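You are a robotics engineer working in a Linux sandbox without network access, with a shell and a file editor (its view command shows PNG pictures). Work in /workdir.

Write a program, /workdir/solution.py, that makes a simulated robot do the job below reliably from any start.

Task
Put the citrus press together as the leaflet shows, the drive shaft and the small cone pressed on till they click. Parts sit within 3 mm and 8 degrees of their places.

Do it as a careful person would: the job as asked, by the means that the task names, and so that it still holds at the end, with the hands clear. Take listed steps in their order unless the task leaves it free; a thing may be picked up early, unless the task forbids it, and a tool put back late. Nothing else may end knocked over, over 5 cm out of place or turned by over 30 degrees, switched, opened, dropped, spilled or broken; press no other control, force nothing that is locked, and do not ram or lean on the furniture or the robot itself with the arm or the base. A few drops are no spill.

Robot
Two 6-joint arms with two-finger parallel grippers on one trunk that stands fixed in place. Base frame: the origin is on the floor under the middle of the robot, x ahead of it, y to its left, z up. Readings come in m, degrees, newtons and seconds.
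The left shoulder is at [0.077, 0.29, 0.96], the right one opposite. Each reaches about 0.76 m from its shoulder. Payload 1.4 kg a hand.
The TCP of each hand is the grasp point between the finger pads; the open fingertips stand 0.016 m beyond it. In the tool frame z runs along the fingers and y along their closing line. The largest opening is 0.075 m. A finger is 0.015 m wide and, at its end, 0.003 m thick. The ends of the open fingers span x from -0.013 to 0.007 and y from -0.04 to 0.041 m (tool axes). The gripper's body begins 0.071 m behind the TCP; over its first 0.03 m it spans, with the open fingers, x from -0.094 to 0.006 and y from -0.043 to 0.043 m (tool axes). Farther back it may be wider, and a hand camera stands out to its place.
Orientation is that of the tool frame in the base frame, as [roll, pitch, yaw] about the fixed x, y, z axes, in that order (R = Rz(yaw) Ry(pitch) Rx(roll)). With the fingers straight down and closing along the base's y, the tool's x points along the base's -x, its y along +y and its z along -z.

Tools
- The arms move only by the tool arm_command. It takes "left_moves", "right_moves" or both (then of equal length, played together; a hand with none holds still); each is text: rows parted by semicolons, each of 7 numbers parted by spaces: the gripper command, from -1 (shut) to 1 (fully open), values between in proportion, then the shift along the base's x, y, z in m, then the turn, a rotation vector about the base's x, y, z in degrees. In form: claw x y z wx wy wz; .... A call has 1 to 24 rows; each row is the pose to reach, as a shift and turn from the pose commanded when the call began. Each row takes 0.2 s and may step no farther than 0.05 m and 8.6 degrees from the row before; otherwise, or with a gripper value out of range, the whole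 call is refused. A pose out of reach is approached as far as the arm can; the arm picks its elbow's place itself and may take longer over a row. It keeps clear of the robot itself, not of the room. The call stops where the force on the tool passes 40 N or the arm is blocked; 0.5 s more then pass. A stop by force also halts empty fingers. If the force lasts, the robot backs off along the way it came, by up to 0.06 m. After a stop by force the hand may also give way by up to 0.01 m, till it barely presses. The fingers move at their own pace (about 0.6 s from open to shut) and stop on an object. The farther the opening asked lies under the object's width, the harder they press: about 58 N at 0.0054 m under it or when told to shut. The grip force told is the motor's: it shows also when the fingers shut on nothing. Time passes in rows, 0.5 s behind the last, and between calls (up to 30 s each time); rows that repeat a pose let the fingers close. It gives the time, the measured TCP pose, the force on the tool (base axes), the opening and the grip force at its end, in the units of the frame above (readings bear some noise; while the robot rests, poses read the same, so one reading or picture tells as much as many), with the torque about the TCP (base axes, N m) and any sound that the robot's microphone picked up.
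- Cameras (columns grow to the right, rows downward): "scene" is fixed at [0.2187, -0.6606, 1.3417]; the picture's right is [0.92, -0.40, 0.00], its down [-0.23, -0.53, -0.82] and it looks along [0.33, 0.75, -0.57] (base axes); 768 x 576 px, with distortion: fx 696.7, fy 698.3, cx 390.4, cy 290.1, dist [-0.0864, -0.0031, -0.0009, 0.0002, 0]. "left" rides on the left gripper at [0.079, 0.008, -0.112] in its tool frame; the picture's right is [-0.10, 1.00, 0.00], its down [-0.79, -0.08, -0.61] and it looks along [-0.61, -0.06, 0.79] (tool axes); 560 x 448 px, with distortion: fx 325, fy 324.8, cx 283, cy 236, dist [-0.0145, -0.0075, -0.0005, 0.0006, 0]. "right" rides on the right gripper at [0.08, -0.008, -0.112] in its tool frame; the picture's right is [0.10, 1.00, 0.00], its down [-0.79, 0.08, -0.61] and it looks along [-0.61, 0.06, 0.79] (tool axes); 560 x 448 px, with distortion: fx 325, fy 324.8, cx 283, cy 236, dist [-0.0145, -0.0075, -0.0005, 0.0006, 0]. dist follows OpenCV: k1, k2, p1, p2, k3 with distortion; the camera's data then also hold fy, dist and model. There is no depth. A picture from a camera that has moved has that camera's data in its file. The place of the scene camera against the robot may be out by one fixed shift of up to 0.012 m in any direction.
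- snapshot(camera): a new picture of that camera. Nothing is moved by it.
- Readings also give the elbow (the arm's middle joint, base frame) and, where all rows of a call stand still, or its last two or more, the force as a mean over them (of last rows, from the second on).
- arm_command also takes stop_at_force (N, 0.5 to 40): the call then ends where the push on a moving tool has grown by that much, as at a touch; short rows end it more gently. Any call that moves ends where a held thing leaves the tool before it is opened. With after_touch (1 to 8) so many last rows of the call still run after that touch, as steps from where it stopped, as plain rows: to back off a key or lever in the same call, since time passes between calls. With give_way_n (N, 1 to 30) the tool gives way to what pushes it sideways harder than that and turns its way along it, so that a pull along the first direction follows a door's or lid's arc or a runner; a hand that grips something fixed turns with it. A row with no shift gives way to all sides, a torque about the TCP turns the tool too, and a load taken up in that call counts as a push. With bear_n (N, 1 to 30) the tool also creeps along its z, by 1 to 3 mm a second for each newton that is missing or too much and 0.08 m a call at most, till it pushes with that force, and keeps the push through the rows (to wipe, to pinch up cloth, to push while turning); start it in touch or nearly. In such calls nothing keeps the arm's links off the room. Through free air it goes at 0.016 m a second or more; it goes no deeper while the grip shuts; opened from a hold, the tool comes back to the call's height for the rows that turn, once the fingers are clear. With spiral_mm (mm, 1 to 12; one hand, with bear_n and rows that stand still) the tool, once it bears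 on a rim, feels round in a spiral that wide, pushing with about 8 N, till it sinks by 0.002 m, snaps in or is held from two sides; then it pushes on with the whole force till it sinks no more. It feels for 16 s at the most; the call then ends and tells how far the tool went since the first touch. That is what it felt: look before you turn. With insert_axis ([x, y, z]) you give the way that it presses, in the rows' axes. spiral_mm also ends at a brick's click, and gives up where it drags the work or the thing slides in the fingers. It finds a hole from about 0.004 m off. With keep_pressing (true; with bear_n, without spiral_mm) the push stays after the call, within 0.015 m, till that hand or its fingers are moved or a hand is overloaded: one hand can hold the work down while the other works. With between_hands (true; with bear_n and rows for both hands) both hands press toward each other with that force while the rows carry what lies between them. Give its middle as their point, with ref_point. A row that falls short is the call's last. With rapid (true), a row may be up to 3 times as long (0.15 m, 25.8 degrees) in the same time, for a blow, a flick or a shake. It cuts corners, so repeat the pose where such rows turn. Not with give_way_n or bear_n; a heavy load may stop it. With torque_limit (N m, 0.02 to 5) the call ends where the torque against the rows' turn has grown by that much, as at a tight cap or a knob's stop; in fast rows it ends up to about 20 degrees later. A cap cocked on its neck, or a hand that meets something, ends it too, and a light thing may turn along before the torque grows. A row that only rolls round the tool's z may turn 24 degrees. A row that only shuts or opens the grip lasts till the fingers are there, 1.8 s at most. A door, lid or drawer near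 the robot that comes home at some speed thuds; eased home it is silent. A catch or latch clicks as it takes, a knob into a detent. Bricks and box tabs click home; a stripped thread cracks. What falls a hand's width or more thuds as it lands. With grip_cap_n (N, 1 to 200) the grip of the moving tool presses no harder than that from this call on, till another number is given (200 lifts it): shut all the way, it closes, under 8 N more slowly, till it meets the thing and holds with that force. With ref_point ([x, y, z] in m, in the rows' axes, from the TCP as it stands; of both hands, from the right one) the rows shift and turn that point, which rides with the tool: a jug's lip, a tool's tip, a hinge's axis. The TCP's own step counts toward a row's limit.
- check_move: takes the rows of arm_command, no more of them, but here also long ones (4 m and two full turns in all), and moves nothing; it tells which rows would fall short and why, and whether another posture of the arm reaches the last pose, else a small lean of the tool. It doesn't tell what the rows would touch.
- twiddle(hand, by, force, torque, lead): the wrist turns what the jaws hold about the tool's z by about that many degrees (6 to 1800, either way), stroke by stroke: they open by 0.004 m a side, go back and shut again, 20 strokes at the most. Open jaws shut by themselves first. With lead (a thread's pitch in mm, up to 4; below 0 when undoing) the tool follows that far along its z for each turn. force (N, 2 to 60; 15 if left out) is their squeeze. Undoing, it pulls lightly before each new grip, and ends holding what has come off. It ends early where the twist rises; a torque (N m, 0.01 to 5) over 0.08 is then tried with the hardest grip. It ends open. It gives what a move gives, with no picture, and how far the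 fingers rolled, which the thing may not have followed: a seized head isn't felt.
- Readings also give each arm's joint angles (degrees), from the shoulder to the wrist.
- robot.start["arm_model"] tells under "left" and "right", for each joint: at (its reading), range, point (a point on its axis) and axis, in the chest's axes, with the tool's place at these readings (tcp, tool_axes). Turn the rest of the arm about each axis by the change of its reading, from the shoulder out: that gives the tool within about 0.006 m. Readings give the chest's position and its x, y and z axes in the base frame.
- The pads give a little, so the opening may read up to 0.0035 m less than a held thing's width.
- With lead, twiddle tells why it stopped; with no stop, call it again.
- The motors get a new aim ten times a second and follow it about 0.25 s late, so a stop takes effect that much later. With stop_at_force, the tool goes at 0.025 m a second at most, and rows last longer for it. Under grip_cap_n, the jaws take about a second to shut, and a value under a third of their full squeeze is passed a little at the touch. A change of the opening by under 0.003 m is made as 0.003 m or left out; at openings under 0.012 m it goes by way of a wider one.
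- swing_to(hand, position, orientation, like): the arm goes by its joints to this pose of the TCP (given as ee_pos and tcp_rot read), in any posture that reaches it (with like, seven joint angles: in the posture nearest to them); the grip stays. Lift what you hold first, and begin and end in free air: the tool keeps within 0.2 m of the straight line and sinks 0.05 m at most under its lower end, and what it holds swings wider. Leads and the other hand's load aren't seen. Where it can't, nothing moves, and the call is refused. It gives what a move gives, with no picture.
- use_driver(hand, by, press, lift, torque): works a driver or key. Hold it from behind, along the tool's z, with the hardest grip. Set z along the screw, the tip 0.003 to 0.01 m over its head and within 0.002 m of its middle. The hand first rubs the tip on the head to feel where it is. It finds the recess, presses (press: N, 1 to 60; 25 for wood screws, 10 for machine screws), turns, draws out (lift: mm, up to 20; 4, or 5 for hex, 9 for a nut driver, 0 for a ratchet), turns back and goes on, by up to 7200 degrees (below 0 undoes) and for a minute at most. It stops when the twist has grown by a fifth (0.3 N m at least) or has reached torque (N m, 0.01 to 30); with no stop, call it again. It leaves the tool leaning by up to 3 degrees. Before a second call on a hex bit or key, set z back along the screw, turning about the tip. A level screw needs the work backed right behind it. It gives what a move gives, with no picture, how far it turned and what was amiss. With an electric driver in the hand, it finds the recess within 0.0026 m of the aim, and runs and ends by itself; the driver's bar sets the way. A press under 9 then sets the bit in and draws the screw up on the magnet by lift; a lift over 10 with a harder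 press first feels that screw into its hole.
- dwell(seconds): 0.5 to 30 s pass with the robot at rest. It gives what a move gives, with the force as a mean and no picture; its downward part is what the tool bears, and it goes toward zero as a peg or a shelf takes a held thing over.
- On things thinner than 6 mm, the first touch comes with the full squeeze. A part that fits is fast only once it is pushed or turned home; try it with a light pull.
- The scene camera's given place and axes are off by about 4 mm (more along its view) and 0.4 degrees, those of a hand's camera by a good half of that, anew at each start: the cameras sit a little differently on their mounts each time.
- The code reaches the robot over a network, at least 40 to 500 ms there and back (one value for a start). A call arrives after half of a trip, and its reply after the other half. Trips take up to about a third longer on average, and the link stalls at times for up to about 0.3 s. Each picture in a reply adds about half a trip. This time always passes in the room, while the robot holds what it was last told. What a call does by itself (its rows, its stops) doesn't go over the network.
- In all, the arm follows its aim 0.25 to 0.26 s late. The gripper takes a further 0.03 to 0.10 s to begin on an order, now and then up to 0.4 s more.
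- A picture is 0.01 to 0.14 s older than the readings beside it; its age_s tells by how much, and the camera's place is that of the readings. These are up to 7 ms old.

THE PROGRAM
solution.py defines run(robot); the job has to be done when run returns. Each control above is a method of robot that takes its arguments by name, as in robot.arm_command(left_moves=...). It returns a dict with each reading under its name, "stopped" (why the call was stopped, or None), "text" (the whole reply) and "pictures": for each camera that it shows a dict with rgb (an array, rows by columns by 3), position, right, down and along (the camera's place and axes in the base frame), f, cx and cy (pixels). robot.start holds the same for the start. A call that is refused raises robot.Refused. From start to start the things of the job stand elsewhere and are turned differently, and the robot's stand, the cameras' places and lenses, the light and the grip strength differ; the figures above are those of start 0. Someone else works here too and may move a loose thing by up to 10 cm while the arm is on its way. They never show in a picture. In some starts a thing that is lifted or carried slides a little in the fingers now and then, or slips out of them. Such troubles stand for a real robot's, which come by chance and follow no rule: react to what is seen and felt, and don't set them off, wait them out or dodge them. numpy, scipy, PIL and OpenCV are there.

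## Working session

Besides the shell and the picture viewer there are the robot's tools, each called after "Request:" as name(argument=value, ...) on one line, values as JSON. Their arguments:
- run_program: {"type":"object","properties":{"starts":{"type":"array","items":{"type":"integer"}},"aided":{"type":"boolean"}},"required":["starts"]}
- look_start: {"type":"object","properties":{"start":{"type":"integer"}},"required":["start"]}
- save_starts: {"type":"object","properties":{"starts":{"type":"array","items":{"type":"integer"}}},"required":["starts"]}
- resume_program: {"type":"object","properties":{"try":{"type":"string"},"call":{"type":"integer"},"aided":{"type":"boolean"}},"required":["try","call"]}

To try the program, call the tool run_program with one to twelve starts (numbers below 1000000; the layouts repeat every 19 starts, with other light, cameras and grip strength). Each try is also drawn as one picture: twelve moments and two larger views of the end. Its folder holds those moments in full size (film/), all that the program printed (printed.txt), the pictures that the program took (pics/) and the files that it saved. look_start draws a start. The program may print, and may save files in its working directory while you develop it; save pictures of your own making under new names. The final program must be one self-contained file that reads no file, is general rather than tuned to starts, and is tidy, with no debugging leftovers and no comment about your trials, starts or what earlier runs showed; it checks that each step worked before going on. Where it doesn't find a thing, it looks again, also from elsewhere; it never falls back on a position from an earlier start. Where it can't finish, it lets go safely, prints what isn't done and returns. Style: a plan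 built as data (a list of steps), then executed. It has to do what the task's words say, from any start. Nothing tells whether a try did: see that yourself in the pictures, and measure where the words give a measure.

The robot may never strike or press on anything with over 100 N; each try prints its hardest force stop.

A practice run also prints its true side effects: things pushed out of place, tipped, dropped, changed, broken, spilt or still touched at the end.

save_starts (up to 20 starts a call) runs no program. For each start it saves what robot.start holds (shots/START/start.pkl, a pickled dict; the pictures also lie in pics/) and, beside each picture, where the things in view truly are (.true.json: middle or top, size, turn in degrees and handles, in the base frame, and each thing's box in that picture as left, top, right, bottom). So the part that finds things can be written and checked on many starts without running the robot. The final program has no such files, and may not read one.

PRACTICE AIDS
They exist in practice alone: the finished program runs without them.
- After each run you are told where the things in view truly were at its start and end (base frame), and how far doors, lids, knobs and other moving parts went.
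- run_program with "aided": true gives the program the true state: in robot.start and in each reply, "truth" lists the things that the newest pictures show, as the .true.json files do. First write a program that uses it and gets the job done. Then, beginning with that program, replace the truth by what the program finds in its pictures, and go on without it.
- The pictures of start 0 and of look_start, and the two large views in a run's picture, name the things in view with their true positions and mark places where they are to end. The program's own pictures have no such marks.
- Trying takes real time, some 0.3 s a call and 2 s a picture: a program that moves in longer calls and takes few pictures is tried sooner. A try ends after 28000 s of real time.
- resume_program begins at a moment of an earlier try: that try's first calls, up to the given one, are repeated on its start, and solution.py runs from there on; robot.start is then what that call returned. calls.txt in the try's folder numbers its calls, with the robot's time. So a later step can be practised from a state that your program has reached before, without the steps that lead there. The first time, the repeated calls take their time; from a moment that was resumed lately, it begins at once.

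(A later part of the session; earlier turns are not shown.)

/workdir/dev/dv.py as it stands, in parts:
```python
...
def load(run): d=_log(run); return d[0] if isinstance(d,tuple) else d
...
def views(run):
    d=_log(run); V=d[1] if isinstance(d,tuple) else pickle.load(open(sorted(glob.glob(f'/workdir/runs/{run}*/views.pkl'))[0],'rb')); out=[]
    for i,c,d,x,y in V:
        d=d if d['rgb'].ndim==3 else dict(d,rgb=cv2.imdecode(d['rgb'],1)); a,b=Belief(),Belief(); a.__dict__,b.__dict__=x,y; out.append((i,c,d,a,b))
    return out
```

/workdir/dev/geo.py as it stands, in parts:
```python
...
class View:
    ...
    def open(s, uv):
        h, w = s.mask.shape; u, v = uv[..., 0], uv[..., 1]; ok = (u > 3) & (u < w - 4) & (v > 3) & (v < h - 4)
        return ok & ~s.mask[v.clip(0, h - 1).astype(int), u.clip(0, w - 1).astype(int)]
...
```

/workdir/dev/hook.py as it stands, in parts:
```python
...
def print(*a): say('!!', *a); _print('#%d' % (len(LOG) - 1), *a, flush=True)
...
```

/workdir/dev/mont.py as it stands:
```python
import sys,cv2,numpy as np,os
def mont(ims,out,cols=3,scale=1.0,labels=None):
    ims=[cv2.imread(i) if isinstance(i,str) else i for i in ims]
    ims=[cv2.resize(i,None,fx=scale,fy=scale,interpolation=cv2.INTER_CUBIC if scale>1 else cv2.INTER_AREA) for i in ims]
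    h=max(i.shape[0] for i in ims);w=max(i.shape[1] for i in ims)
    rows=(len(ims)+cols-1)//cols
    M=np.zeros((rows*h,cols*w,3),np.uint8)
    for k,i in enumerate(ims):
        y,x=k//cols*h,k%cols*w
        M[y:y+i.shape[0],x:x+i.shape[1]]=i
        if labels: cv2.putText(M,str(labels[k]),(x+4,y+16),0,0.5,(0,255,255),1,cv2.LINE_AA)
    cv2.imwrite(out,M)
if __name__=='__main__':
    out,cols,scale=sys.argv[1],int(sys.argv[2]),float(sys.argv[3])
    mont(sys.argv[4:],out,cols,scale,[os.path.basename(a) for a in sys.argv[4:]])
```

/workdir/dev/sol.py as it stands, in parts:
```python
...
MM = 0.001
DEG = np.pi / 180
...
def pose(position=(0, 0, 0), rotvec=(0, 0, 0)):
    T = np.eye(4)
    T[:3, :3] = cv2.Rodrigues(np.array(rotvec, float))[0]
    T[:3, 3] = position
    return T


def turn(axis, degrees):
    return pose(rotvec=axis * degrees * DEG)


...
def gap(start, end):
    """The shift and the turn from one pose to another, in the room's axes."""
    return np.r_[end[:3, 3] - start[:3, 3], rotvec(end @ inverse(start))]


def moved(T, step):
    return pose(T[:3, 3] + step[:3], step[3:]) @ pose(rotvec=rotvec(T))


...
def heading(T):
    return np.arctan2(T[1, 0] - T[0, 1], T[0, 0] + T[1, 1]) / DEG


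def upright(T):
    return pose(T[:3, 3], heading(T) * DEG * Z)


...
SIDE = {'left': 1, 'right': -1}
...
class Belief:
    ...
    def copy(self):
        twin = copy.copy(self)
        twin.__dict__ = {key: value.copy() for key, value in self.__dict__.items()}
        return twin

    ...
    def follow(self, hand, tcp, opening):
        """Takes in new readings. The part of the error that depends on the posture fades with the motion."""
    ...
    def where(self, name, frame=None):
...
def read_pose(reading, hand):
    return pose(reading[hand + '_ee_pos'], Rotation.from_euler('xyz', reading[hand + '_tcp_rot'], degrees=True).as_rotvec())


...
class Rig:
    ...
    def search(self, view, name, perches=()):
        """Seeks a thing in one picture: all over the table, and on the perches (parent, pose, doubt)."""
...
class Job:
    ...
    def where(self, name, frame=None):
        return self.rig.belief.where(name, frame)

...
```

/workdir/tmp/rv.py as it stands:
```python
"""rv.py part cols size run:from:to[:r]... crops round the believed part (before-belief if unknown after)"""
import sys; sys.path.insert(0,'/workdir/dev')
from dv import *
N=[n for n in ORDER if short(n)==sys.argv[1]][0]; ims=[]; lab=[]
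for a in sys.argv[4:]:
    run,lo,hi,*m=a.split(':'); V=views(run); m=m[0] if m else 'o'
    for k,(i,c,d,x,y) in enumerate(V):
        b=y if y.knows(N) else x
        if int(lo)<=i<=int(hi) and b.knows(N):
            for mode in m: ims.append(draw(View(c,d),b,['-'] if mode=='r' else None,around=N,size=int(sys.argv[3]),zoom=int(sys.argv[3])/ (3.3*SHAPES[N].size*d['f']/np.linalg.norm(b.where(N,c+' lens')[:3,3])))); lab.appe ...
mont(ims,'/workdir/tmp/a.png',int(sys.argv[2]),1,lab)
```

Request:
run_program(starts=[22,25,30,35,38,40,43,46,48,50,56,65])

```text
start 22: the program ran to its end; ended at 644 s after 379 calls; force stops 0; side effects: none; picture: runs/017_start22/film.png
truly, at the start (base frame, m): citrus press base middle [0.496, -0.029, 0.772], turned -80.0 degrees; seal ring middle [0.442, 0.177, 0.745], turned -169.0 degrees; juice jug middle [0.579, 0.13, 0.766], turned 50.0 degrees; pulp strainer middle [0.58, -0.16, 0.752], turned -90.0 degrees; pulp wiper middle [0.439, 0.101, 0.753], turned -81.0 degrees; large cone middle [0.335, -0.156, 0.765], turned 173.0 degrees; dust cover middle [0.447, -0.16, 0.787], turned -90.0 degrees; drive shaft middle [0.339, 0.166, 0.79], turned -81.0 degrees; small cone middle [0.333, -0.057, 0.759], turned -35.0 degrees; red jar lid middle [0.365, 0.47, 0.746], turned -90.0 degrees; green jar lid middle [0.365, 0.38, 0.746], turned -90.0 degrees; orange jar lid middle [0.365, 0.56, 0.746], turned -90.0 degrees; yoghurt maker middle [0.53, 0.525, 0.766], turned -90.0 degrees; shaft holder middle [0.339, 0.166, 0.751], turned -81.0 degrees; clear dome middle [0.535, 0.305, 0.782], turned -90.0 degrees; orange yoghurt jar middle [0.428, 0.73, 0.773], turned -90.0 degrees
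truly, at the end (base frame, m): citrus press base middle [0.496, -0.029, 0.772], turned -80.0 degrees; seal ring middle [0.496, -0.029, 0.795], turned 174.0 degrees; juice jug middle [0.497, -0.034, 0.816], turned -78.0 degrees; pulp strainer middle [0.495, -0.029, 0.847], turned -92.0 degrees; pulp wiper middle [0.496, -0.029, 0.855], turned -80.0 degrees; large cone middle [0.496, -0.029, 0.896], turned 169.0 degrees; dust cover middle [0.495, -0.029, 0.899], turned -80.0 degrees; drive shaft middle [0.496, -0.029, 0.836], turned -81.0 degrees; small cone middle [0.496, -0.029, 0.887], turned 8.0 degrees; red jar lid middle [0.365, 0.47, 0.746], turned -90.0 degrees; green jar lid middle [0.365, 0.38, 0.746], turned -90.0 degrees; orange jar lid middle [0.365, 0.56, 0.746], turned -90.0 degrees; yoghurt maker middle [0.53, 0.525, 0.766], turned -90.0 degrees; clear dome middle [0.535, 0.305, 0.782], turned -90.0 degrees; shaft holder middle [0.339, 0.167, 0.751], turned -81.0 degrees; orange yoghurt jar middle [0.428, 0.73, 0.773], turned -90.0 degrees
#100 seal ring: it has turned between the fingers
#379 The citrus press is together.

start 25: the program ran to its end; ended at 610 s after 374 calls; force stops 0; side effects: none; picture: runs/017_start25/film.png
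truly, at the start (base frame, m): citrus press base middle [0.497, -0.081, 0.772], turned -97.0 degrees; seal ring middle [0.36, -0.092, 0.745], turned 125.0 degrees; juice jug middle [0.529, 0.08, 0.766], turned 50.0 degrees; pulp strainer middle [0.523, -0.215, 0.752], turned -87.0 degrees; pulp wiper middle [0.384, 0.057, 0.753], turned -83.0 degrees; large cone middle [0.281, -0.183, 0.765], turned -105.0 degrees; dust cover middle [0.397, -0.21, 0.787], turned -90.0 degrees; drive shaft middle [0.277, 0.047, 0.79], turned -65.0 degrees; small cone middle [0.258, -0.052, 0.759], turned 173.0 degrees; shaft holder middle [0.277, 0.047, 0.751], turned -65.0 degrees; clear dome middle [0.485, 0.255, 0.782], turned -90.0 degrees; green jar lid middle [0.315, 0.33, 0.746], turned -90.0 degrees; leaflet middle [0.669, -0.065, 0.885], turned -90.0 degrees; red jar lid middle [0.315, 0.42, 0.746], turned -90.0 degrees
truly, at the end (base frame, m): citrus press base middle [0.5, -0.082, 0.772], turned -92.0 degrees; juice jug middle [0.499, -0.089, 0.816], turned -93.0 degrees; pulp strainer middle [0.499, -0.083, 0.847], turned -75.0 degrees; pulp wiper middle [0.5, -0.083, 0.855], turned -93.0 degrees; large cone middle [0.5, -0.082, 0.896], turned -69.0 degrees; dust cover middle [0.499, -0.083, 0.899], turned -84.0 degrees; red jar lid middle [0.315, 0.42, 0.746], turned -90.0 degrees; orange jar lid middle [0.315, 0.51, 0.746], turned -90.0 degrees; green jar lid middle [0.315, 0.33, 0.746], turned -90.0 degrees; yoghurt maker middle [0.48, 0.475, 0.766], turned -90.0 degrees; orange yoghurt jar middle [0.378, 0.68, 0.773], turned -90.0 degrees; blue yoghurt jar middle [0.46, 0.635, 0.773], turned -90.0 degrees; clear dome middle [0.485, 0.255, 0.782], turned -90.0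 degrees; green yoghurt jar middle [0.545, 0.635, 0.773], turned -90.0 degrees; leaflet middle [0.669, 0.475, 0.885], turned -90.0 degrees
#374 The citrus press is together.

start 30: the program ran to its end; ended at 737 s after 403 calls; force stops 0; side effects: none; picture: runs/017_start30/film.png
truly, at the start (base frame, m): citrus press base middle [0.603, -0.026, 0.772], turned -96.0 degrees; seal ring middle [0.333, 0.182, 0.745], turned -53.0 degrees; juice jug middle [0.629, 0.13, 0.766], turned 50.0 degrees; pulp strainer middle [0.612, -0.17, 0.752], turned -89.0 degrees; pulp wiper middle [0.414, 0.239, 0.753], turned -92.0 degrees; large cone middle [0.369, -0.066, 0.765], turned -81.0 degrees; dust cover middle [0.472, -0.052, 0.787], turned -90.0 degrees; drive shaft middle [0.409, 0.11, 0.79], turned -103.0 degrees; small cone middle [0.484, -0.17, 0.759], turned -114.0 degrees; shaft holder middle [0.409, 0.11, 0.751], turned -103.0 degrees; green jar lid middle [0.415, 0.38, 0.746], turned -90.0 degrees; clear dome middle [0.585, 0.305, 0.782], turned -90.0 degrees; red jar lid middle [0.415, 0.47, 0.746], turned -90.0 degrees; orange jar lid middle [0.415, 0.56, 0.746], turned -90.0 degrees
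truly, at the end (base frame, m): citrus press base middle [0.605, -0.032, 0.772], turned -92.0 degrees; seal ring middle [0.605, -0.031, 0.795], turned -61.0 degrees; juice jug middle [0.604, -0.038, 0.816], turned -96.0 degrees; pulp strainer middle [0.605, -0.033, 0.847], turned -76.0 degrees; pulp wiper middle [0.605, -0.031, 0.855], turned -93.0 degrees; large cone middle [0.605, -0.032, 0.896], turned -98.0 degrees; dust cover middle [0.604, -0.033, 0.899], turned -92.0 degrees; drive shaft middle [0.605, -0.032, 0.836], turned -93.0 degrees; red jar lid middle [0.415, 0.47, 0.746], turned -90.0 degrees; green jar lid middle [0.415, 0.38, 0.746], turned -90.0 degrees; orange jar lid middle [0.415, 0.56, 0.746], turned -90.0 degrees; yoghurt maker middle [0.58, 0.525, 0.766], turned -90.0 degrees; clear dome middle [0.585, 0.305, 0.782], turned -90.0 degrees; shaft holder middle [0.407, 0.111, 0.751], turned -103.0 degrees; blue yoghurt jar middle [0.56, 0.685, 0.773], turned -90.0 degrees
#94 seal ring: it has turned between the fingers
#403 The citrus press is together.

start 35: the program ran to its end; ended at 738 s after 402 calls; force stops 0; side effects: none; picture: runs/017_start35/film.png
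truly, at the start (base frame, m): citrus press base middle [0.515, 0.035, 0.772], turned -90.0 degrees; seal ring middle [0.323, 0.254, 0.745], turned -90.0 degrees; juice jug middle [0.579, 0.18, 0.766], turned 50.0 degrees; pulp strainer middle [0.522, -0.108, 0.752], turned 162.0 degrees; pulp wiper middle [0.445, 0.18, 0.753], turned -90.0 degrees; large cone middle [0.324, 0.002, 0.765], turned -85.0 degrees; dust cover middle [0.374, -0.099, 0.787], turned 87.0 degrees; drive shaft middle [0.362, 0.17, 0.79], turned -100.0 degrees; small cone middle [0.408, 0.081, 0.759], turned 132.0 degrees; shaft holder middle [0.362, 0.17, 0.751], turned -100.0 degrees; clear dome middle [0.535, 0.355, 0.782], turned -90.0 degrees; green jar lid middle [0.365, 0.43, 0.746], turned -90.0 degrees; red jar lid middle [0.365, 0.52, 0.746], turned -90.0 degrees; leaflet middle [0.719, 0.035, 0.885], turned -90.0 degrees
truly, at the end (base frame, m): citrus press base middle [0.512, 0.03, 0.772], turned -91.0 degrees; seal ring middle [0.512, 0.031, 0.795], turned -126.0 degrees; juice jug middle [0.511, 0.024, 0.816], turned -90.0 degrees; pulp strainer middle [0.511, 0.031, 0.847], turned 178.0 degrees; pulp wiper middle [0.512, 0.03, 0.855], turned -91.0 degrees; large cone middle [0.511, 0.03, 0.896], turned -68.0 degrees; dust cover middle [0.511, 0.031, 0.899], turned 103.0 degrees; drive shaft middle [0.512, 0.03, 0.836], turned -90.0 degrees; green jar lid middle [0.365, 0.43, 0.746], turned -90.0 degrees; red jar lid middle [0.365, 0.52, 0.746], turned -90.0 degrees; orange jar lid middle [0.365, 0.61, 0.746], turned -90.0 degrees; clear dome middle [0.535, 0.355, 0.782], turned -90.0 degrees; shaft holder middle [0.362, 0.17, 0.751], turned -100.0 degrees; yoghurt maker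 middle [0.53, 0.575, 0.766], turned -90.0 degrees; orange yoghurt jar middle [0.428, 0.78, 0.773], turned -90.0 degrees; blue yoghurt jar middle [0.51, 0.735, 0.773], turned -90.0 degrees
#109 seal ring: it has turned between the fingers
#159 jug: it is not where it was
#402 The citrus press is together.

start 38: the program ran to its end; ended at 644 s after 381 calls; force stops 0; side effects: none; picture: runs/017_start38/film.png
truly, at the start (base frame, m): citrus press base middle [0.596, -0.067, 0.772], turned -90.0 degrees; seal ring middle [0.397, -0.221, 0.745], turned -131.0 degrees; juice jug middle [0.629, 0.08, 0.766], turned 50.0 degrees; pulp strainer middle [0.629, -0.205, 0.752], turned -91.0 degrees; pulp wiper middle [0.478, 0.041, 0.753], turned -98.0 degrees; large cone middle [0.352, -0.139, 0.765], turned 25.0 degrees; dust cover middle [0.5, -0.202, 0.787], turned -90.0 degrees; drive shaft middle [0.402, 0.128, 0.79], turned -88.0 degrees; small cone middle [0.486, -0.058, 0.759], turned 45.0 degrees; shaft holder middle [0.402, 0.128, 0.751], turned -88.0 degrees; green jar lid middle [0.415, 0.33, 0.746], turned -90.0 degrees; clear dome middle [0.585, 0.255, 0.782], turned -90.0 degrees; red jar lid middle [0.415, 0.42, 0.746], turned -90.0 degrees
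truly, at the end (base frame, m): citrus press base middle [0.595, -0.067, 0.772], turned -90.0 degrees; seal ring middle [0.595, -0.067, 0.795], turned -110.0 degrees; juice jug middle [0.594, -0.074, 0.816], turned -90.0 degrees; pulp strainer middle [0.594, -0.068, 0.847], turned -106.0 degrees; pulp wiper middle [0.596, -0.068, 0.855], turned -91.0 degrees; large cone middle [0.594, -0.068, 0.896], turned 24.0 degrees; dust cover middle [0.594, -0.068, 0.899], turned -75.0 degrees; drive shaft middle [0.595, -0.067, 0.836], turned -91.0 degrees; red jar lid middle [0.415, 0.42, 0.746], turned -90.0 degrees; orange jar lid middle [0.415, 0.51, 0.746], turned -90.0 degrees; green jar lid middle [0.415, 0.33, 0.746], turned -90.0 degrees; orange yoghurt jar middle [0.478, 0.68, 0.773], turned -90.0 degrees; yoghurt maker middle [0.58, 0.475, 0.766], turned -90.0 degrees; blue yoghurt jar middle [0.56, 0.635, 0.773], turned -90.0 degrees; shaft holder middle [0.401, 0.128, 0.751], turned -88.0 degrees; clear dome middle [0.585, 0.255, 0.782], turned -90.0 degrees
#49 seal ring: it is not where it was
#381 The citrus press is together.

start 40: the program ran to its end; ended at 670 s after 371 calls; force stops 0; side effects: none; picture: runs/017_start40/film.png
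truly, at the start (base frame, m): citrus press base middle [0.462, -0.083, 0.772], turned -88.0 degrees; seal ring middle [0.35, -0.049, 0.745], turned 114.0 degrees; juice jug middle [0.529, 0.08, 0.766], turned 50.0 degrees; pulp strainer middle [0.527, -0.222, 0.752], turned -91.0 degrees; pulp wiper middle [0.378, 0.079, 0.753], turned -105.0 degrees; large cone middle [0.283, -0.127, 0.765], turned 172.0 degrees; dust cover middle [0.391, -0.218, 0.787], turned -83.0 degrees; drive shaft middle [0.272, 0.107, 0.79], turned -114.0 degrees; small cone middle [0.259, -0.007, 0.759], turned 131.0 degrees; shaft holder middle [0.272, 0.107, 0.751], turned -114.0 degrees; clear dome middle [0.485, 0.255, 0.782], turned -90.0 degrees; green jar lid middle [0.315, 0.33, 0.746], turned -90.0 degrees; red jar lid middle [0.315, 0.42, 0.746], turned -90.0 degrees; leaflet middle [0.669, -0.065, 0.885], turned -90.0 degrees
truly, at the end (base frame, m): pulp strainer middle [0.463, -0.088, 0.847], turned -82.0 degrees; pulp wiper middle [0.463, -0.087, 0.855], turned -81.0 degrees; dust cover middle [0.462, -0.088, 0.899], turned -66.0 degrees; drive shaft middle [0.463, -0.087, 0.836], turned -172.0 degrees; small cone middle [0.463, -0.087, 0.887], turned 95.0 degrees; orange jar lid middle [0.315, 0.51, 0.746], turned -90.0 degrees; yoghurt maker middle [0.48, 0.475, 0.766], turned -90.0 degrees; orange yoghurt jar middle [0.378, 0.68, 0.773], turned -90.0 degrees; blue yoghurt jar middle [0.46, 0.635, 0.773], turned -90.0 degrees; clear dome middle [0.485, 0.255, 0.782], turned -90.0 degrees; green yoghurt jar middle [0.545, 0.635, 0.773], turned -90.0 degrees; leaflet middle [0.669, 0.475, 0.885], turned -90.0 degrees
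#110 jug: it does not look as it should
#371 The citrus press is together.

start 43: the program ran to its end; ended at 784 s after 504 calls; force stops 0; side effects: none; picture: runs/017_start43/film.png
truly, at the start (base frame, m): citrus press base middle [0.488, -0.124, 0.772], turned -91.0 degrees; seal ring middle [0.279, -0.154, 0.745], turned 49.0 degrees; juice jug middle [0.529, 0.03, 0.766], turned 50.0 degrees; pulp strainer middle [0.533, -0.259, 0.752], turned -90.0 degrees; pulp wiper middle [0.38, 0.031, 0.753], turned -73.0 degrees; large cone middle [0.36, -0.092, 0.765], turned 114.0 degrees; dust cover middle [0.377, -0.249, 0.787], turned -90.0 degrees; drive shaft middle [0.264, -0.061, 0.79], turned -95.0 degrees; small cone middle [0.31, 0.138, 0.759], turned 164.0 degrees; shaft holder middle [0.264, -0.061, 0.751], turned -95.0 degrees; clear dome middle [0.485, 0.205, 0.782], turned -90.0 degrees; green jar lid middle [0.315, 0.28, 0.746], turned -90.0 degrees; red jar lid middle [0.315, 0.37, 0.746], turned -90.0 degrees; leaflet middle [0.669, -0.115, 0.885], turned -90.0 degrees; orange jar lid middle [0.315, 0.46, 0.746], turned -90.0 degrees; yoghurt maker middle [0.48, 0.425, 0.766], turned -90.0 degrees
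truly, at the end (base frame, m): citrus press base middle [0.488, -0.124, 0.772], turned -91.0 degrees; seal ring middle [0.488, -0.124, 0.795], turned -38.0 degrees; juice jug middle [0.487, -0.131, 0.816], turned -91.0 degrees; pulp strainer middle [0.488, -0.124, 0.847], turned -90.0 degrees; pulp wiper middle [0.488, -0.124, 0.855], turned -91.0 degrees; large cone middle [0.488, -0.124, 0.896], turned 99.0 degrees; dust cover middle [0.487, -0.125, 0.899], turned -89.0 degrees; drive shaft middle [0.488, -0.124, 0.836], turned 177.0 degrees; small cone middle [0.488, -0.124, 0.887], turned 88.0 degrees; orange jar lid middle [0.315, 0.46, 0.746], turned -90.0 degrees; red jar lid middle [0.315, 0.37, 0.746], turned -90.0 degrees; green jar lid middle [0.315, 0.28, 0.746], turned -90.0 degrees; orange yoghurt jar middle [0.378, 0.63, 0.773], turned -90.0 degrees; yoghurt maker middle [0.48, 0.425, 0.766], turned -90.0 degrees; blue yoghurt jar middle [0.46, 0.585, 0.773], turned -90.0 degrees; green yoghurt jar middle [0.545, 0.585, 0.773], turned -90.0 degrees
#103 seal ring: it does not find its way in
#140 seal ring: it has turned between the fingers
#180 seal ring: it has turned between the fingers
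#196 seal ring: it needs another grip
#504 The citrus press is together.

start 46: the program ran to its end; ended at 666 s after 353 calls; force stops 0; side effects: none; picture: runs/017_start46/film.png
truly, at the start (base frame, m): citrus press base middle [0.371, -0.076, 0.772], turned 92.0 degrees; seal ring middle [0.179, 0.053, 0.745], turned -178.0 degrees; juice jug middle [0.479, 0.08, 0.766], turned 50.0 degrees; pulp strainer middle [0.474, -0.223, 0.752], turned -86.0 degrees; pulp wiper middle [0.311, 0.076, 0.753], turned 68.0 degrees; large cone middle [0.223, -0.098, 0.765], turned 163.0 degrees; dust cover middle [0.33, -0.212, 0.787], turned -83.0 degrees; drive shaft middle [0.217, 0.122, 0.79], turned -84.0 degrees; small cone middle [0.224, -0.219, 0.759], turned 88.0 degrees; shaft holder middle [0.217, 0.122, 0.751], turned -84.0 degrees; clear dome middle [0.435, 0.255, 0.782], turned -90.0 degrees; leaflet middle [0.619, -0.065, 0.885], turned -90.0 degrees; green jar lid middle [0.265, 0.33, 0.746], turned -90.0 degrees
truly, at the end (base frame, m): citrus press base middle [0.369, -0.077, 0.772], turned 89.0 degrees; pulp strainer middle [0.369, -0.078, 0.847], turned -71.0 degrees; pulp wiper middle [0.369, -0.077, 0.855], turned 0.0 degrees; dust cover middle [0.368, -0.078, 0.899], turned -68.0 degrees; drive shaft middle [0.369, -0.077, 0.836], turned 3.0 degrees; small cone middle [0.369, -0.077, 0.887], turned 1.0 degrees; clear dome middle [0.435, 0.255, 0.782], turned -90.0 degrees; shaft holder middle [0.217, 0.122, 0.751], turned -84.0 degrees
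#57 seal ring: it is not where it was
#353 The citrus press is together.

start 48: the program ran to its end; ended at 638 s after 387 calls; force stops 0; side effects: none; picture: runs/017_start48/film.png
truly, at the start (base frame, m): citrus press base middle [0.514, -0.085, 0.772], turned -86.0 degrees; seal ring middle [0.346, 0.164, 0.745], turned 118.0 degrees; juice jug middle [0.579, 0.08, 0.766], turned 50.0 degrees; pulp strainer middle [0.58, -0.21, 0.752], turned -90.0 degrees; pulp wiper middle [0.445, 0.08, 0.753], turned -90.0 degrees; large cone middle [0.332, -0.164, 0.765], turned -63.0 degrees; dust cover middle [0.438, -0.223, 0.787], turned -88.0 degrees; drive shaft middle [0.362, 0.07, 0.79], turned -84.0 degrees; small cone middle [0.363, -0.037, 0.759], turned -102.0 degrees; red jar lid middle [0.365, 0.42, 0.746], turned -90.0 degrees; orange jar lid middle [0.365, 0.51, 0.746], turned -90.0 degrees; green jar lid middle [0.365, 0.33, 0.746], turned -90.0 degrees; shaft holder middle [0.362, 0.07, 0.751], turned -84.0 degrees; yoghurt maker middle [0.53, 0.475, 0.766], turned -90.0 degrees; orange yoghurt jar middle [0.428, 0.68, 0.773], turned -90.0 degrees; blue yoghurt jar middle [0.51, 0.635, 0.773], turned -90.0 degrees
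truly, at the end (base frame, m): juice jug middle [0.514, -0.092, 0.816], turned -86.0 degrees; pulp strainer middle [0.513, -0.086, 0.847], turned -100.0 degrees; pulp wiper middle [0.514, -0.085, 0.855], turned -85.0 degrees; dust cover middle [0.513, -0.086, 0.899], turned -69.0 degrees; drive shaft middle [0.514, -0.085, 0.836], turned -87.0 degrees; small cone middle [0.514, -0.085, 0.887], turned -86.0 degrees; red jar lid middle [0.365, 0.42, 0.746], turned -90.0 degrees; orange jar lid middle [0.365, 0.51, 0.746], turned -90.0 degrees; green jar lid middle [0.365, 0.33, 0.746], turned -90.0 degrees; clear dome middle [0.535, 0.255, 0.782], turned -90.0 degrees; green yoghurt jar middle [0.595, 0.635, 0.773], turned -90.0 degrees
#95 seal ring: it has turned between the fingers
#387 The citrus press is together.

start 50: the program ran to its end; ended at 578 s after 381 calls; force stops 0; side effects: none; picture: runs/017_start50/film.png
truly, at the start (base frame, m): citrus press base middle [0.552, 0.024, 0.772], turned -175.0 degrees; seal ring middle [0.371, -0.074, 0.745], turned 94.0 degrees; juice jug middle [0.629, 0.18, 0.766], turned 50.0 degrees; pulp strainer middle [0.62, -0.12, 0.752], turned -82.0 degrees; pulp wiper middle [0.477, 0.205, 0.753], turned -98.0 degrees; large cone middle [0.424, -0.001, 0.765], turned 151.0 degrees; dust cover middle [0.495, -0.123, 0.787], turned -92.0 degrees; drive shaft middle [0.378, 0.214, 0.79], turned -80.0 degrees; small cone middle [0.366, 0.114, 0.759], turned 149.0 degrees; shaft holder middle [0.378, 0.214, 0.751], turned -80.0 degrees; green jar lid middle [0.415, 0.43, 0.746], turned -90.0 degrees; clear dome middle [0.585, 0.355, 0.782], turned -90.0 degrees
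truly, at the end (base frame, m): citrus press base middle [0.551, 0.021, 0.772], turned -174.0 degrees; seal ring middle [0.551, 0.021, 0.795], turned 112.0 degrees; juice jug middle [0.544, 0.021, 0.816], turned -174.0 degrees; pulp strainer middle [0.55, 0.021, 0.847], turned -31.0 degrees; pulp wiper middle [0.552, 0.021, 0.855], turned -175.0 degrees; large cone middle [0.551, 0.022, 0.896], turned 142.0 degrees; dust cover middle [0.55, 0.02, 0.899], turned -85.0 degrees; drive shaft middle [0.551, 0.021, 0.836], turned -85.0 degrees; green jar lid middle [0.415, 0.43, 0.746], turned -90.0 degrees; red jar lid middle [0.415, 0.52, 0.746], turned -90.0 degrees; orange jar lid middle [0.415, 0.61, 0.746], turned -90.0 degrees; shaft holder middle [0.377, 0.214, 0.751], turned -80.0 degrees; clear dome middle [0.585, 0.355, 0.782], turned -90.0 degrees; yoghurt maker middle [0.58, 0.575, 0.766], turned -90.0 degrees
#331 dust cover: it is not where it was
#381 The citrus press is together.

start 56: the program ran to its end; ended at 660 s after 441 calls; force stops 0; side effects: none; picture: runs/017_start56/film.png
truly, at the start (base frame, m): citrus press base middle [0.431, -0.087, 0.772], turned -91.0 degrees; seal ring middle [0.247, -0.152, 0.745], turned 65.0 degrees; juice jug middle [0.479, 0.08, 0.766], turned 50.0 degrees; pulp strainer middle [0.48, -0.21, 0.752], turned -90.0 degrees; pulp wiper middle [0.337, 0.043, 0.753], turned -86.0 degrees; large cone middle [0.243, -0.227, 0.765], turned 171.0 degrees; dust cover middle [0.35, -0.216, 0.787], turned -89.0 degrees; drive shaft middle [0.237, 0.088, 0.79], turned -97.0 degrees; small cone middle [0.27, -0.077, 0.759], turned -118.0 degrees; shaft holder middle [0.237, 0.088, 0.751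], turned -97.0 degrees; clear dome middle [0.435, 0.255, 0.782], turned -90.0 degrees; leaflet middle [0.619, -0.065, 0.885], turned -90.0 degrees; green jar lid middle [0.265, 0.33, 0.746], turned -90.0 degrees; red jar lid middle [0.265, 0.42, 0.746], turned -90.0 degrees
truly, at the end (base frame, m): citrus press base middle [0.434, -0.092, 0.772], turned -86.0 degrees; juice jug middle [0.434, -0.098, 0.816], turned -87.0 degrees; pulp strainer middle [0.433, -0.093, 0.847], turned -57.0 degrees; pulp wiper middle [0.434, -0.092, 0.855], turned -87.0 degrees; large cone middle [0.434, -0.092, 0.896], turned -146.0 degrees; dust cover middle [0.433, -0.093, 0.899], turned -76.0 degrees; drive shaft middle [0.434, -0.092, 0.836], turned -178.0 degrees; red jar lid middle [0.265, 0.42, 0.746], turned -90.0 degrees; green jar lid middle [0.265, 0.33, 0.746], turned -90.0 degrees; yoghurt maker middle [0.43, 0.475, 0.766], turned -90.0 degrees; orange yoghurt jar middle [0.328, 0.68, 0.773], turned -90.0 degrees; clear dome middle [0.435, 0.255, 0.782], turned -90.0 degrees; green yoghurt jar middle [0.495, 0.635, 0.773], turned -90.0 degrees; leaflet middle [0.619, 0.475, 0.885], turned -90.0 degrees; shaft holder middle [0.235, 0.087, 0.751], turned -97.0 degrees
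#103 seal ring: it has turned between the fingers
#143 seal ring: it has turned between the fingers
#441 The citrus press is together.

start 65: the program ran to its end; ended at 797 s after 351 calls; force stops 0; side effects: none; picture: runs/017_start65/film.png
truly, at the start (base frame, m): citrus press base middle [0.371, -0.076, 0.772], turned 92.0 degrees; seal ring middle [0.179, 0.053, 0.745], turned -178.0 degrees; juice jug middle [0.479, 0.08, 0.766], turned 50.0 degrees; pulp strainer middle [0.474, -0.223, 0.752], turned -86.0 degrees; pulp wiper middle [0.311, 0.076, 0.753], turned 68.0 degrees; large cone middle [0.223, -0.098, 0.765], turned 163.0 degrees; dust cover middle [0.33, -0.212, 0.787], turned -83.0 degrees; drive shaft middle [0.217, 0.122, 0.79], turned -84.0 degrees; small cone middle [0.224, -0.219, 0.759], turned 88.0 degrees; shaft holder middle [0.217, 0.122, 0.751], turned -84.0 degrees; clear dome middle [0.435, 0.255, 0.782], turned -90.0 degrees; green jar lid middle [0.265, 0.33, 0.746], turned -90.0 degrees; leaflet middle [0.619, -0.065, 0.885], turned -90.0 degrees; red jar lid middle [0.265, 0.42, 0.746], turned -90.0 degrees
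truly, at the end (base frame, m): citrus press base middle [0.371, -0.076, 0.772], turned 92.0 degrees; seal ring middle [0.371, -0.076, 0.795], turned 10.0 degrees; juice jug middle [0.371, -0.069, 0.816], turned 93.0 degrees; pulp strainer middle [0.37, -0.077, 0.847], turned -69.0 degrees; pulp wiper middle [0.371, -0.076, 0.855], turned 91.0 degrees; large cone middle [0.371, -0.077, 0.896], turned 46.0 degrees; dust cover middle [0.37, -0.077, 0.899], turned -66.0 degrees; drive shaft middle [0.371, -0.076, 0.836], turned -179.0 degrees; small cone middle [0.371, -0.076, 0.887], turned 93.0 degrees; red jar lid middle [0.265, 0.42, 0.746], turned -90.0 degrees; orange jar lid middle [0.265, 0.51, 0.746], turned -90.0 degrees; green jar lid middle [0.265, 0.33, 0.746], turned -90.0 degrees; yoghurt maker middle [0.43, 0.475, 0.766], turned -90.0 degrees; orange yoghurt jar middle [0.328, 0.68, 0.773], turned -90.0 degrees; blue yoghurt jar middle [0.41, 0.635, 0.773], turned -90.0 degrees; clear dome middle [0.435, 0.255, 0.782], turned -90.0 degrees
#47 seal ring: there is no free way for the right arm
#47 seal ring: there is no free way for the right arm
#74 seal ring: it is not where it was
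#351 The citrus press is together.
```

```bash
cd /workdir; cp solution.py dev/v5_hook.py; cp -r dev/src dev/src_v5; for s in 22 30 48 43; do echo == $s; sed -n '/PICK seal ring/,/DONE rins/p' runs/017_start$s/detail.txt | grep -E "rins|seal|hand|thread|WIG|!!" | sed -E 's/ v[0-9]+ (.) .*(rins [0-9.]+\([0-9.]+\)).*/ view \1 \2/' | cut -c1-90 | sed -n '5,34p' | paste - - ; done
```

```text
== 22
#58    in hand [ 7.5 -0.  18.6] lean 35.7 w 27.1 f 1.1	#62  view r rins 0.88(0.0)
#62    in hand [ 7.5 -0.  18.6] lean 35.7 w 27.1 f 0.9	#66   thread 98 True [ 0.6 98.   0.2]
#67  view r rins 0.86(0.0)	#67    in hand [ 7.5 -0.1 18.6] lean 35.8 w 27.1 f 0.9
#69  view l rins 0.78(4.3)	#77   thread 85 True [ 0.5 84.2  0.2]
#79   thread 70.5 True [ 0.6 70.   0.1]	#80  view r rins 0.79(0.1)
#80    in hand [ 7.3 -0.1 19.2] lean 36.0 w 28.3 f 6.9	#82  view l rins 0.67(0.7)
#92   thread 57.5 False [ 2.9 62.5  1. ]	#93   WIGGLE [ -3.8  -2.1 -11.4  -0.4   1.   -0.2]
#94   thread 3 False [ 3.2 54.1  0.8]	#97   thread 62.009890103275396 True [ 3.  61.   0.4]
#98  view r rins 0.13(0.0)	#98   refit seal ring 0.68
#98    in hand [ 6.7  0.2 15. ] lean 46.4 w 28.3 f 6.9	#100  view l rins 0.00(0.5)
#100 !! seal ring: it has turned between the fingers	#103  view r rins 0.58(0.0)
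#103   refit seal ring 0.65	#103    in hand [ 6.9  0.3 14.8] lean 47.3 w 28.3 f 6.9
#106  view r rins 0.71(0.1)	#106    in hand [ 7.   0.3 14.8] lean 48.2 w 28.3 f 6.9
#110   thread 98 True [ 0.9 96.1  0.4]	#111  view r rins 0.70(0.2)
#111    in hand [ 7.1  0.3 14.7] lean 48.7 w 28.3 f 6.3	#113  view l rins 0.72(2.1)
== 30
#61    in hand [ 6.6 -0.1 16.6] lean 42.5 w 27.2 f 1.2	#64  view r rins 0.79(0.1)
#64    in hand [ 6.6 -0.1 16.6] lean 42.3 w 27.2 f 0.5	#66   thread 98 True [ 0.1 96.5  0.2]
#67  view r rins 0.79(0.0)	#67    in hand [ 6.6 -0.1 16.6] lean 42.1 w 27.2 f 1.3
#69  view l rins 0.76(6.2)	#77   thread 85 True [ 0.2 84.3  0.1]
#79   thread 70.5 True [ 1.2 67.9  0.3]	#80  view r rins 0.79(0.2)
#80    in hand [ 6.9 -0.  17. ] lean 43.4 w 28.6 f 9.6	#82  view l rins 0.78(0.9)
#87   thread 57.5 False [ 2.9 63.9  1. ]	#88   WIGGLE [ -4.3  -3.4 -15.6  -0.9   1.5   0. ]
#92   thread 70.5 True [ 1.9 72.3  0.6]	#93  view r rins 0.33(0.1)
#93   refit seal ring 0.76	#93    in hand [ 7.8  0.1 15.3] lean 54.9 w 28.2 f 7.6
#94  view l rins 0.58(0.2)	#94 !! seal ring: it has turned between the fingers
#97  view r rins 0.81(0.4)	#97    in hand [ 8.  -0.1 15.2] lean 55.8 w 28.2 f 7.5
#101  view r rins 0.75(0.6)	#101    in hand [ 8.3 -0.3 14.6] lean 56.1 w 28.2 f 7.2
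#104   thread 98 True [ 1.1 96.9  0.3]	#105  view r rins 0.77(0.4)
#105    in hand [ 8.4 -0.5 14.3] lean 56.1 w 28.2 f 7.8	#107  view l rins 0.64(3.6)
#111   thread 85 True [ 0.8 84.9  0.2]	#113   thread 70.5 True [ 0.8 71.1  0.2]
== 48
#57    in hand [ 7.2  1.  17. ] lean 35.8 w 25.6 f 3.4	#60  view r rins 0.64(0.1)
#60    in hand [ 7.3  1.1 17. ] lean 36.4 w 25.6 f 3.1	#64   thread 98 True [ 1.  96.6  0.2]
#65  view r rins 0.63(0.2)	#65    in hand [ 7.2  1.3 17. ] lean 36.1 w 25.6 f 2.7
#67  view l rins 0.71(8.4)	#74   thread 85 True [ 0.9 83.9  0.4]
#76   thread 70.5 True [ 0.8 70.8  0.3]	#77  view r rins 0.66(2.1)
#77    in hand [ 7.1  0.3 17.7] lean 36.6 w 29.1 f 15.2	#79  view l rins 0.61(0.8)
#88   thread 57.5 True [ 1.1 58.5  0.4]	#89   thread 3 False [ 1.3 57.5  0.5]
#92   thread 65.3825531398301 True [ 1.2 64.9  0.2]	#93  view r rins 0.23(0.0)
#93   refit seal ring 0.67	#93    in hand [ 8.5  0.4 15.6] lean 49.5 w 28.7 f 12.4
#95  view l rins 0.59(0.4)	#95 !! seal ring: it has turned between the fingers
#98  view r rins 0.69(0.7)	#98    in hand [ 9.2  0.4 15.5] lean 53.2 w 28.7 f 12.6
#101  view r rins 0.76(0.2)	#101    in hand [ 9.3  0.3 15.4] lean 53.4 w 28.7 f 12.3
#105   thread 98 True [ 0.4 97.2  0.5]	#106  view r rins 0.78(0.1)
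#106    in hand [ 9.3  0.2 15.4] lean 53.4 w 28.7 f 12.5	#108  view l rins 0.72(5.2)
#113   thread 85 True [ 0.2 85.3  0. ]	#115   thread 70.5 True [ 0.5 70.5  0.1]
== 43
#58    in hand [ 6.9  0.3 17.2] lean 41.9 w 27.4 f 1.8	#61  view l rins 0.70(0.3)
#61    in hand [ 7.   0.6 17.2] lean 42.1 w 27.4 f 2.1	#64   thread 98 True [ 3.  98.6  0.7]
#65  view l rins 0.65(0.0)	#65    in hand [ 7.   0.6 17.3] lean 42.1 w 27.4 f 1.7
#67  view r rins 0.72(4.3)	#74   thread 85 True [ 0.4 85.5  0.1]
#77   thread 70.5 True [ 0.3 68.8  0.2]	#78  view l rins 0.58(0.1)
#78   refit seal ring 0.60	#78    in hand [ 7.2  0.6 17.2] lean 45.8 w 29.1 f 18.6
#80  view r rins 0.81(1.0)	#86   thread 57.5 False [ 2.3 65.5  0.8]
#87   WIGGLE [ -2.5   3.3 -15.2   1.2   1.3   0.4]	#90   thread 70.5 True [ 0.8 71.   0.3]
#91  view l rins 0.63(0.5)	#91    in hand [ 7.7  0.1 17. ] lean 44.8 w 29.1 f 19.0
#92  view r rins 0.80(0.7)	#101   thread 57.5 False [ 3.  65.4  1.1]
#102   WIGGLE [ -3.2   2.8 -15.5   1.2   1.6   0.2]	#103 !! seal ring: it does not find its way in
#106  view l rins 0.73(0.7)	#106    in hand [ 8.3  0.  16.1] lean 49.6 w 29.1 f 19.0
#109  view l rins 0.74(0.1)	#109    in hand [ 8.3  0.1 16.1] lean 49.3 w 29.1 f 18.7
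#111   thread 98 True [ 0.6 97.9  0.3]	#112  view l rins 0.75(0.1)
#112    in hand [ 8.2  0.1 16.1] lean 49.1 w 29.1 f 19.1	#114  view r rins 0.72(2.4)
```

```bash
cd /workdir/dev; python ../tmp/rv.py rins 4 340 017_start22:80:82:ro 017_start30:80:82:ro 017_start43:91:92:ro
```

```text
(no output)
```

View /workdir/tmp/a.png

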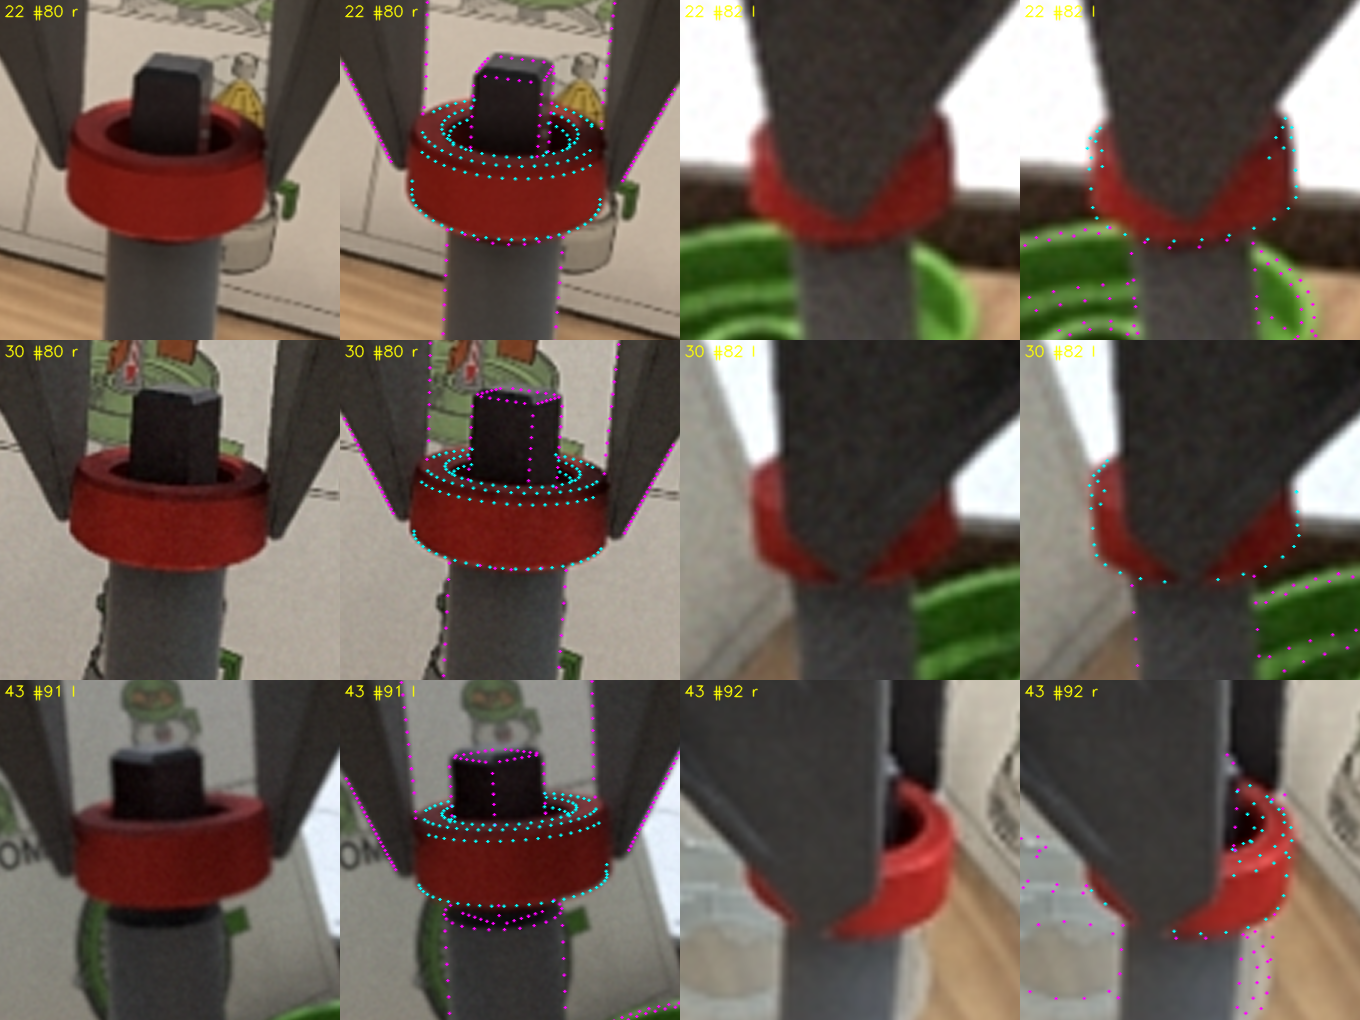

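```bash
cd /workdir; cat > tmp/r4.py <<'E'
import sys; sys.path.insert(0,'/workdir/dev')
from dv import *
import re
np.set_printoptions(precision=1, suppress=True, linewidth=250)
for run in sys.argv[1:]:
    L=load(run); D=open(f'/workdir/runs/{run}/detail.txt').read(); V=views(run)
    i0=int(re.search(r'#(\d+) +thread 70.5',D)[1]); cmd={h:read_pose(L[0][2],h) for h in SIDE}; out=[]
    b=[y for i,c,d,x,y in V if i0<i<=i0+4][-1].copy(); H=b.parent['seal ring']; j0=[i for i,c,d,x,y in V if i0<i<=i0+4][-1]
    G=upright(b.where('base')@pose(50*MM*Z)); yaw=heading(b.where(H)@turn(Y,180)); Rm=turn(Z,-yaw)[:3,:3]
    for i,(n,kw,o) in enumerate(L):
        if n!='arm_command': continue
        h='left' if 'left_moves' in kw else 'right'
        rows=kw[h+'_moves'].split(';'); r=np.array(rows[-1].split(),float)[1:]*(1,1,1,DEG,DEG,DEG)
        cmd[h]=read_pose(o,h) if o['stopped'] else moved(cmd[h],r)
        if i>j0 and h==H and len(out)<13:
            b.follow(h,read_pose(o,h),o[h+'_grip_width']); p=Rm@(b.where('seal ring')[:3,3]-G[:3,3])*1000
            st=Rm@gap(read_pose(o,h),cmd[h])[:3]*1000
            if p[2]<69.5 or out: out.append('%s(%.1f %.1f %.1f|%.0f|%.0f)'%('W' if len(rows)==24 else '',*p,st[2],o[h+'_gripper_force']))
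            if p[2]<35 or len(rows)==24: break
    print(run[-2:],' '.join(out))
E
python tmp/r4.py 017_start{22,25,30,35,38,40,43,46,48,50,56,65} 016_start{20,23,28,32,33,34,36,45}
```

```text
22 (-0.4 -0.4 64.1|1|7) (1.0 -0.5 65.9|3|6) (-0.9 -0.4 66.2|4|6) (-0.4 -1.1 66.5|4|6) (0.2 0.6 67.0|3|6) (1.2 0.8 65.4|-0|7) (1.6 0.4 65.1|-5|6) (1.7 0.4 64.9|-9|6) (2.4 -0.0 63.7|-13|6) (2.9 -0.1 62.5|-17|7) W(1.8 0.1 56.9|-11|7)
25 (-0.1 -0.2 60.8|3|14) (-0.2 -0.3 64.7|6|14) (-0.1 0.8 69.9|3|14) (-0.8 1.0 68.9|2|14) (-0.3 0.4 69.8|1|14) (1.6 -0.7 67.9|-4|13) (0.4 -0.2 62.2|-4|14) (0.1 0.0 57.1|-4|14) (-0.1 -0.2 49.3|-6|14) (0.3 -0.3 38.1|-5|14) (0.5 -0.3 28.3|-5|14)
30 (0.2 0.2 68.0|-1|9) (1.7 1.1 65.9|-4|9) (2.2 1.2 64.9|-8|8) (2.6 1.6 64.2|-12|8) (2.5 1.5 64.0|-17|7) W(2.2 1.5 62.4|-16|8)
35 (-0.2 0.2 65.7|-1|9) (-0.8 -1.1 67.7|-1|9) (0.5 -0.7 65.3|1|9) (0.3 -0.5 68.2|0|8) (1.1 -0.3 64.9|-2|9) (2.0 -0.2 64.2|-6|8) (1.7 -0.2 62.2|-9|7) (1.6 0.1 62.0|-14|7) (1.4 0.1 61.3|-18|7) W(0.7 -0.2 56.1|-13|8)
38 (-1.9 1.9 69.1|-4|18) (-1.7 0.6 65.3|-2|17) (-0.3 0.8 63.8|1|17) (-0.4 -0.1 64.5|4|18) (-0.7 0.0 67.7|4|18) (-0.2 -0.0 65.0|2|17) (0.8 0.7 61.7|0|18) (1.0 -0.0 60.6|-3|17) (1.3 -0.3 58.1|-4|18) (1.4 -0.1 48.9|-5|17) (1.7 -0.2 39.9|-6|17) (2.2 0.2 31.7|-8|18)
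40 (-0.3 0.5 67.2|-2|17) (1.6 0.3 67.7|-3|16) (-0.2 -0.7 65.1|-0|16) (-0.2 -0.4 64.9|3|17) (-0.6 -0.1 66.9|3|17) (-0.3 -0.5 65.9|-1|17) (0.3 -0.5 63.5|-4|17) (0.1 0.2 60.0|-5|16) (0.1 -0.0 55.5|-3|17) (-0.0 0.0 46.0|-4|16) (0.2 -0.3 35.7|-4|17) (0.3 -0.3 26.0|-4|16)
43 (-0.6 0.3 66.4|-1|19) (0.4 -0.6 67.5|-2|18) (0.5 -0.3 67.5|-2|19) (1.6 -0.6 66.2|-6|19) (1.9 -0.3 65.7|-11|20) (2.3 -0.1 65.5|-15|19) W(2.6 -0.5 65.2|-15|18)
46 (0.1 0.1 62.6|-2|7) (0.1 -0.8 57.5|-1|7) (-0.3 -0.5 46.0|0|8) (0.5 -0.2 37.2|-1|7) (0.5 -0.4 26.8|-1|8)
48 (-1.2 -0.3 67.2|-0|14) (1.2 -0.4 69.1|-2|14) (-1.1 -0.3 65.8|-1|15) (-0.5 0.2 66.5|0|14) (1.0 -0.1 66.0|-4|15) (1.6 -0.2 64.6|-8|15) (2.2 0.3 62.8|-11|14) (1.3 0.3 58.6|-11|14) (1.1 -0.2 58.5|-13|14) (1.3 0.2 57.5|-22|13) (1.3 0.4 58.4|1|13) (1.3 0.0 59.3|5|12) (1.2 -0.3 64.9|5|12)
50 (0.3 0.3 62.4|3|12) (0.4 0.3 64.1|6|12) (-0.4 -0.2 70.4|3|12) (-0.9 0.6 70.8|-0|12) (0.4 0.7 69.5|-2|12) (0.2 0.5 64.0|-4|12) (0.5 0.6 58.5|-3|12) (0.3 0.3 57.4|-4|11) (0.4 -0.0 47.8|-4|12) (0.5 0.0 37.7|-4|12) (0.3 -0.1 28.1|-4|11)
56 (-0.3 -0.2 66.4|-2|12) (0.1 0.5 65.8|-6|12) (1.1 -0.8 59.9|-5|10) (1.2 -0.7 59.7|-8|10) (1.2 -0.5 59.6|-11|9) (1.1 -0.7 59.4|-13|10) (1.1 -0.5 59.3|-15|9) W(1.6 0.7 57.9|-14|8)
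65 (-1.7 -0.3 65.6|1|14) (0.1 -0.7 65.2|3|14) (0.5 -0.4 66.0|5|14) (0.7 0.4 69.1|3|13) (0.7 0.5 69.2|2|13) (0.6 2.0 66.6|-2|13) (-0.2 1.3 65.2|-6|14) (-1.2 1.9 64.5|-10|13) (-1.6 1.4 64.0|-15|13) W(0.7 -0.1 49.7|-1|12)
20 (0.1 0.0 68.8|-5|4) (0.4 0.5 65.2|-7|3) (1.7 0.3 63.8|-10|3) (-0.6 0.5 53.8|-5|3) (-0.9 -0.2 40.8|-2|3) (-0.4 0.2 31.8|-3|3)
23 (-0.8 -0.1 68.5|-3|6) (0.3 0.2 68.1|-2|6) (1.3 0.5 65.4|-4|7) (2.2 0.2 61.6|-6|2) (1.5 0.9 58.8|-5|3) (3.0 0.8 54.0|-10|3) (4.1 0.6 50.7|-17|3) (6.4 0.8 41.8|-18|2) (2.3 0.0 17.6|0|0)
28 (-0.6 -0.0 67.1|0|6) (0.4 0.3 68.4|-1|6) (1.5 1.2 66.4|-4|6) (2.8 0.5 64.4|-7|4) (2.9 0.5 64.2|-12|4) (2.7 -0.3 56.9|-9|3) (4.8 -0.0 52.3|-15|2) (5.7 0.1 46.0|-18|2) (0.3 -1.1 21.9|0|0)
32 (0.1 2.1 67.8|-2|4) (-0.6 0.7 67.1|-2|4) (0.3 0.2 66.9|-1|4) (1.2 0.2 65.9|-5|4) (1.7 -0.0 63.3|-8|3) (0.8 -0.3 57.1|-6|4) (3.1 -0.1 53.4|-12|3) (6.4 0.3 46.1|-15|4) (1.3 -0.6 24.7|0|0)
33 (-0.0 0.0 66.1|-2|54) (0.9 0.3 61.5|-2|54) (0.9 -0.2 61.0|-4|54) (0.8 -0.0 59.9|-5|54) (0.6 0.3 49.8|-5|54) (0.6 0.2 40.1|-6|54) (0.7 0.0 29.6|-5|54)
34 (1.3 0.2 68.1|-0|13) (0.1 0.5 67.5|0|12) (1.1 -0.2 64.6|-2|12) (0.6 0.3 60.0|-2|12) (0.6 0.2 50.4|-3|12) (0.5 0.2 41.1|-3|12) (0.5 0.2 30.2|-3|12)
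36 (-0.4 0.2 67.2|-1|4) (0.4 0.1 66.5|-6|4) (0.5 0.1 60.1|-4|5) (2.5 -0.0 57.7|-12|4) (5.9 -0.2 52.1|-16|5) (11.1 -0.3 42.2|0|2) (15.2 -0.3 35.0|-3|0) W(15.2 -0.2 30.4|2|1)
45 (0.2 0.2 65.8|-1|10) (-0.4 0.3 65.3|1|11) (-0.3 0.4 65.4|3|11) (0.1 0.5 65.8|5|11) (-0.7 1.3 68.5|4|11) (-0.9 -0.3 68.4|-1|10) (-1.3 -1.2 66.4|-4|11) (-1.7 -1.0 65.4|-8|11) (-1.9 -0.9 65.0|-12|10) W(1.1 -0.4 51.8|1|11)
```

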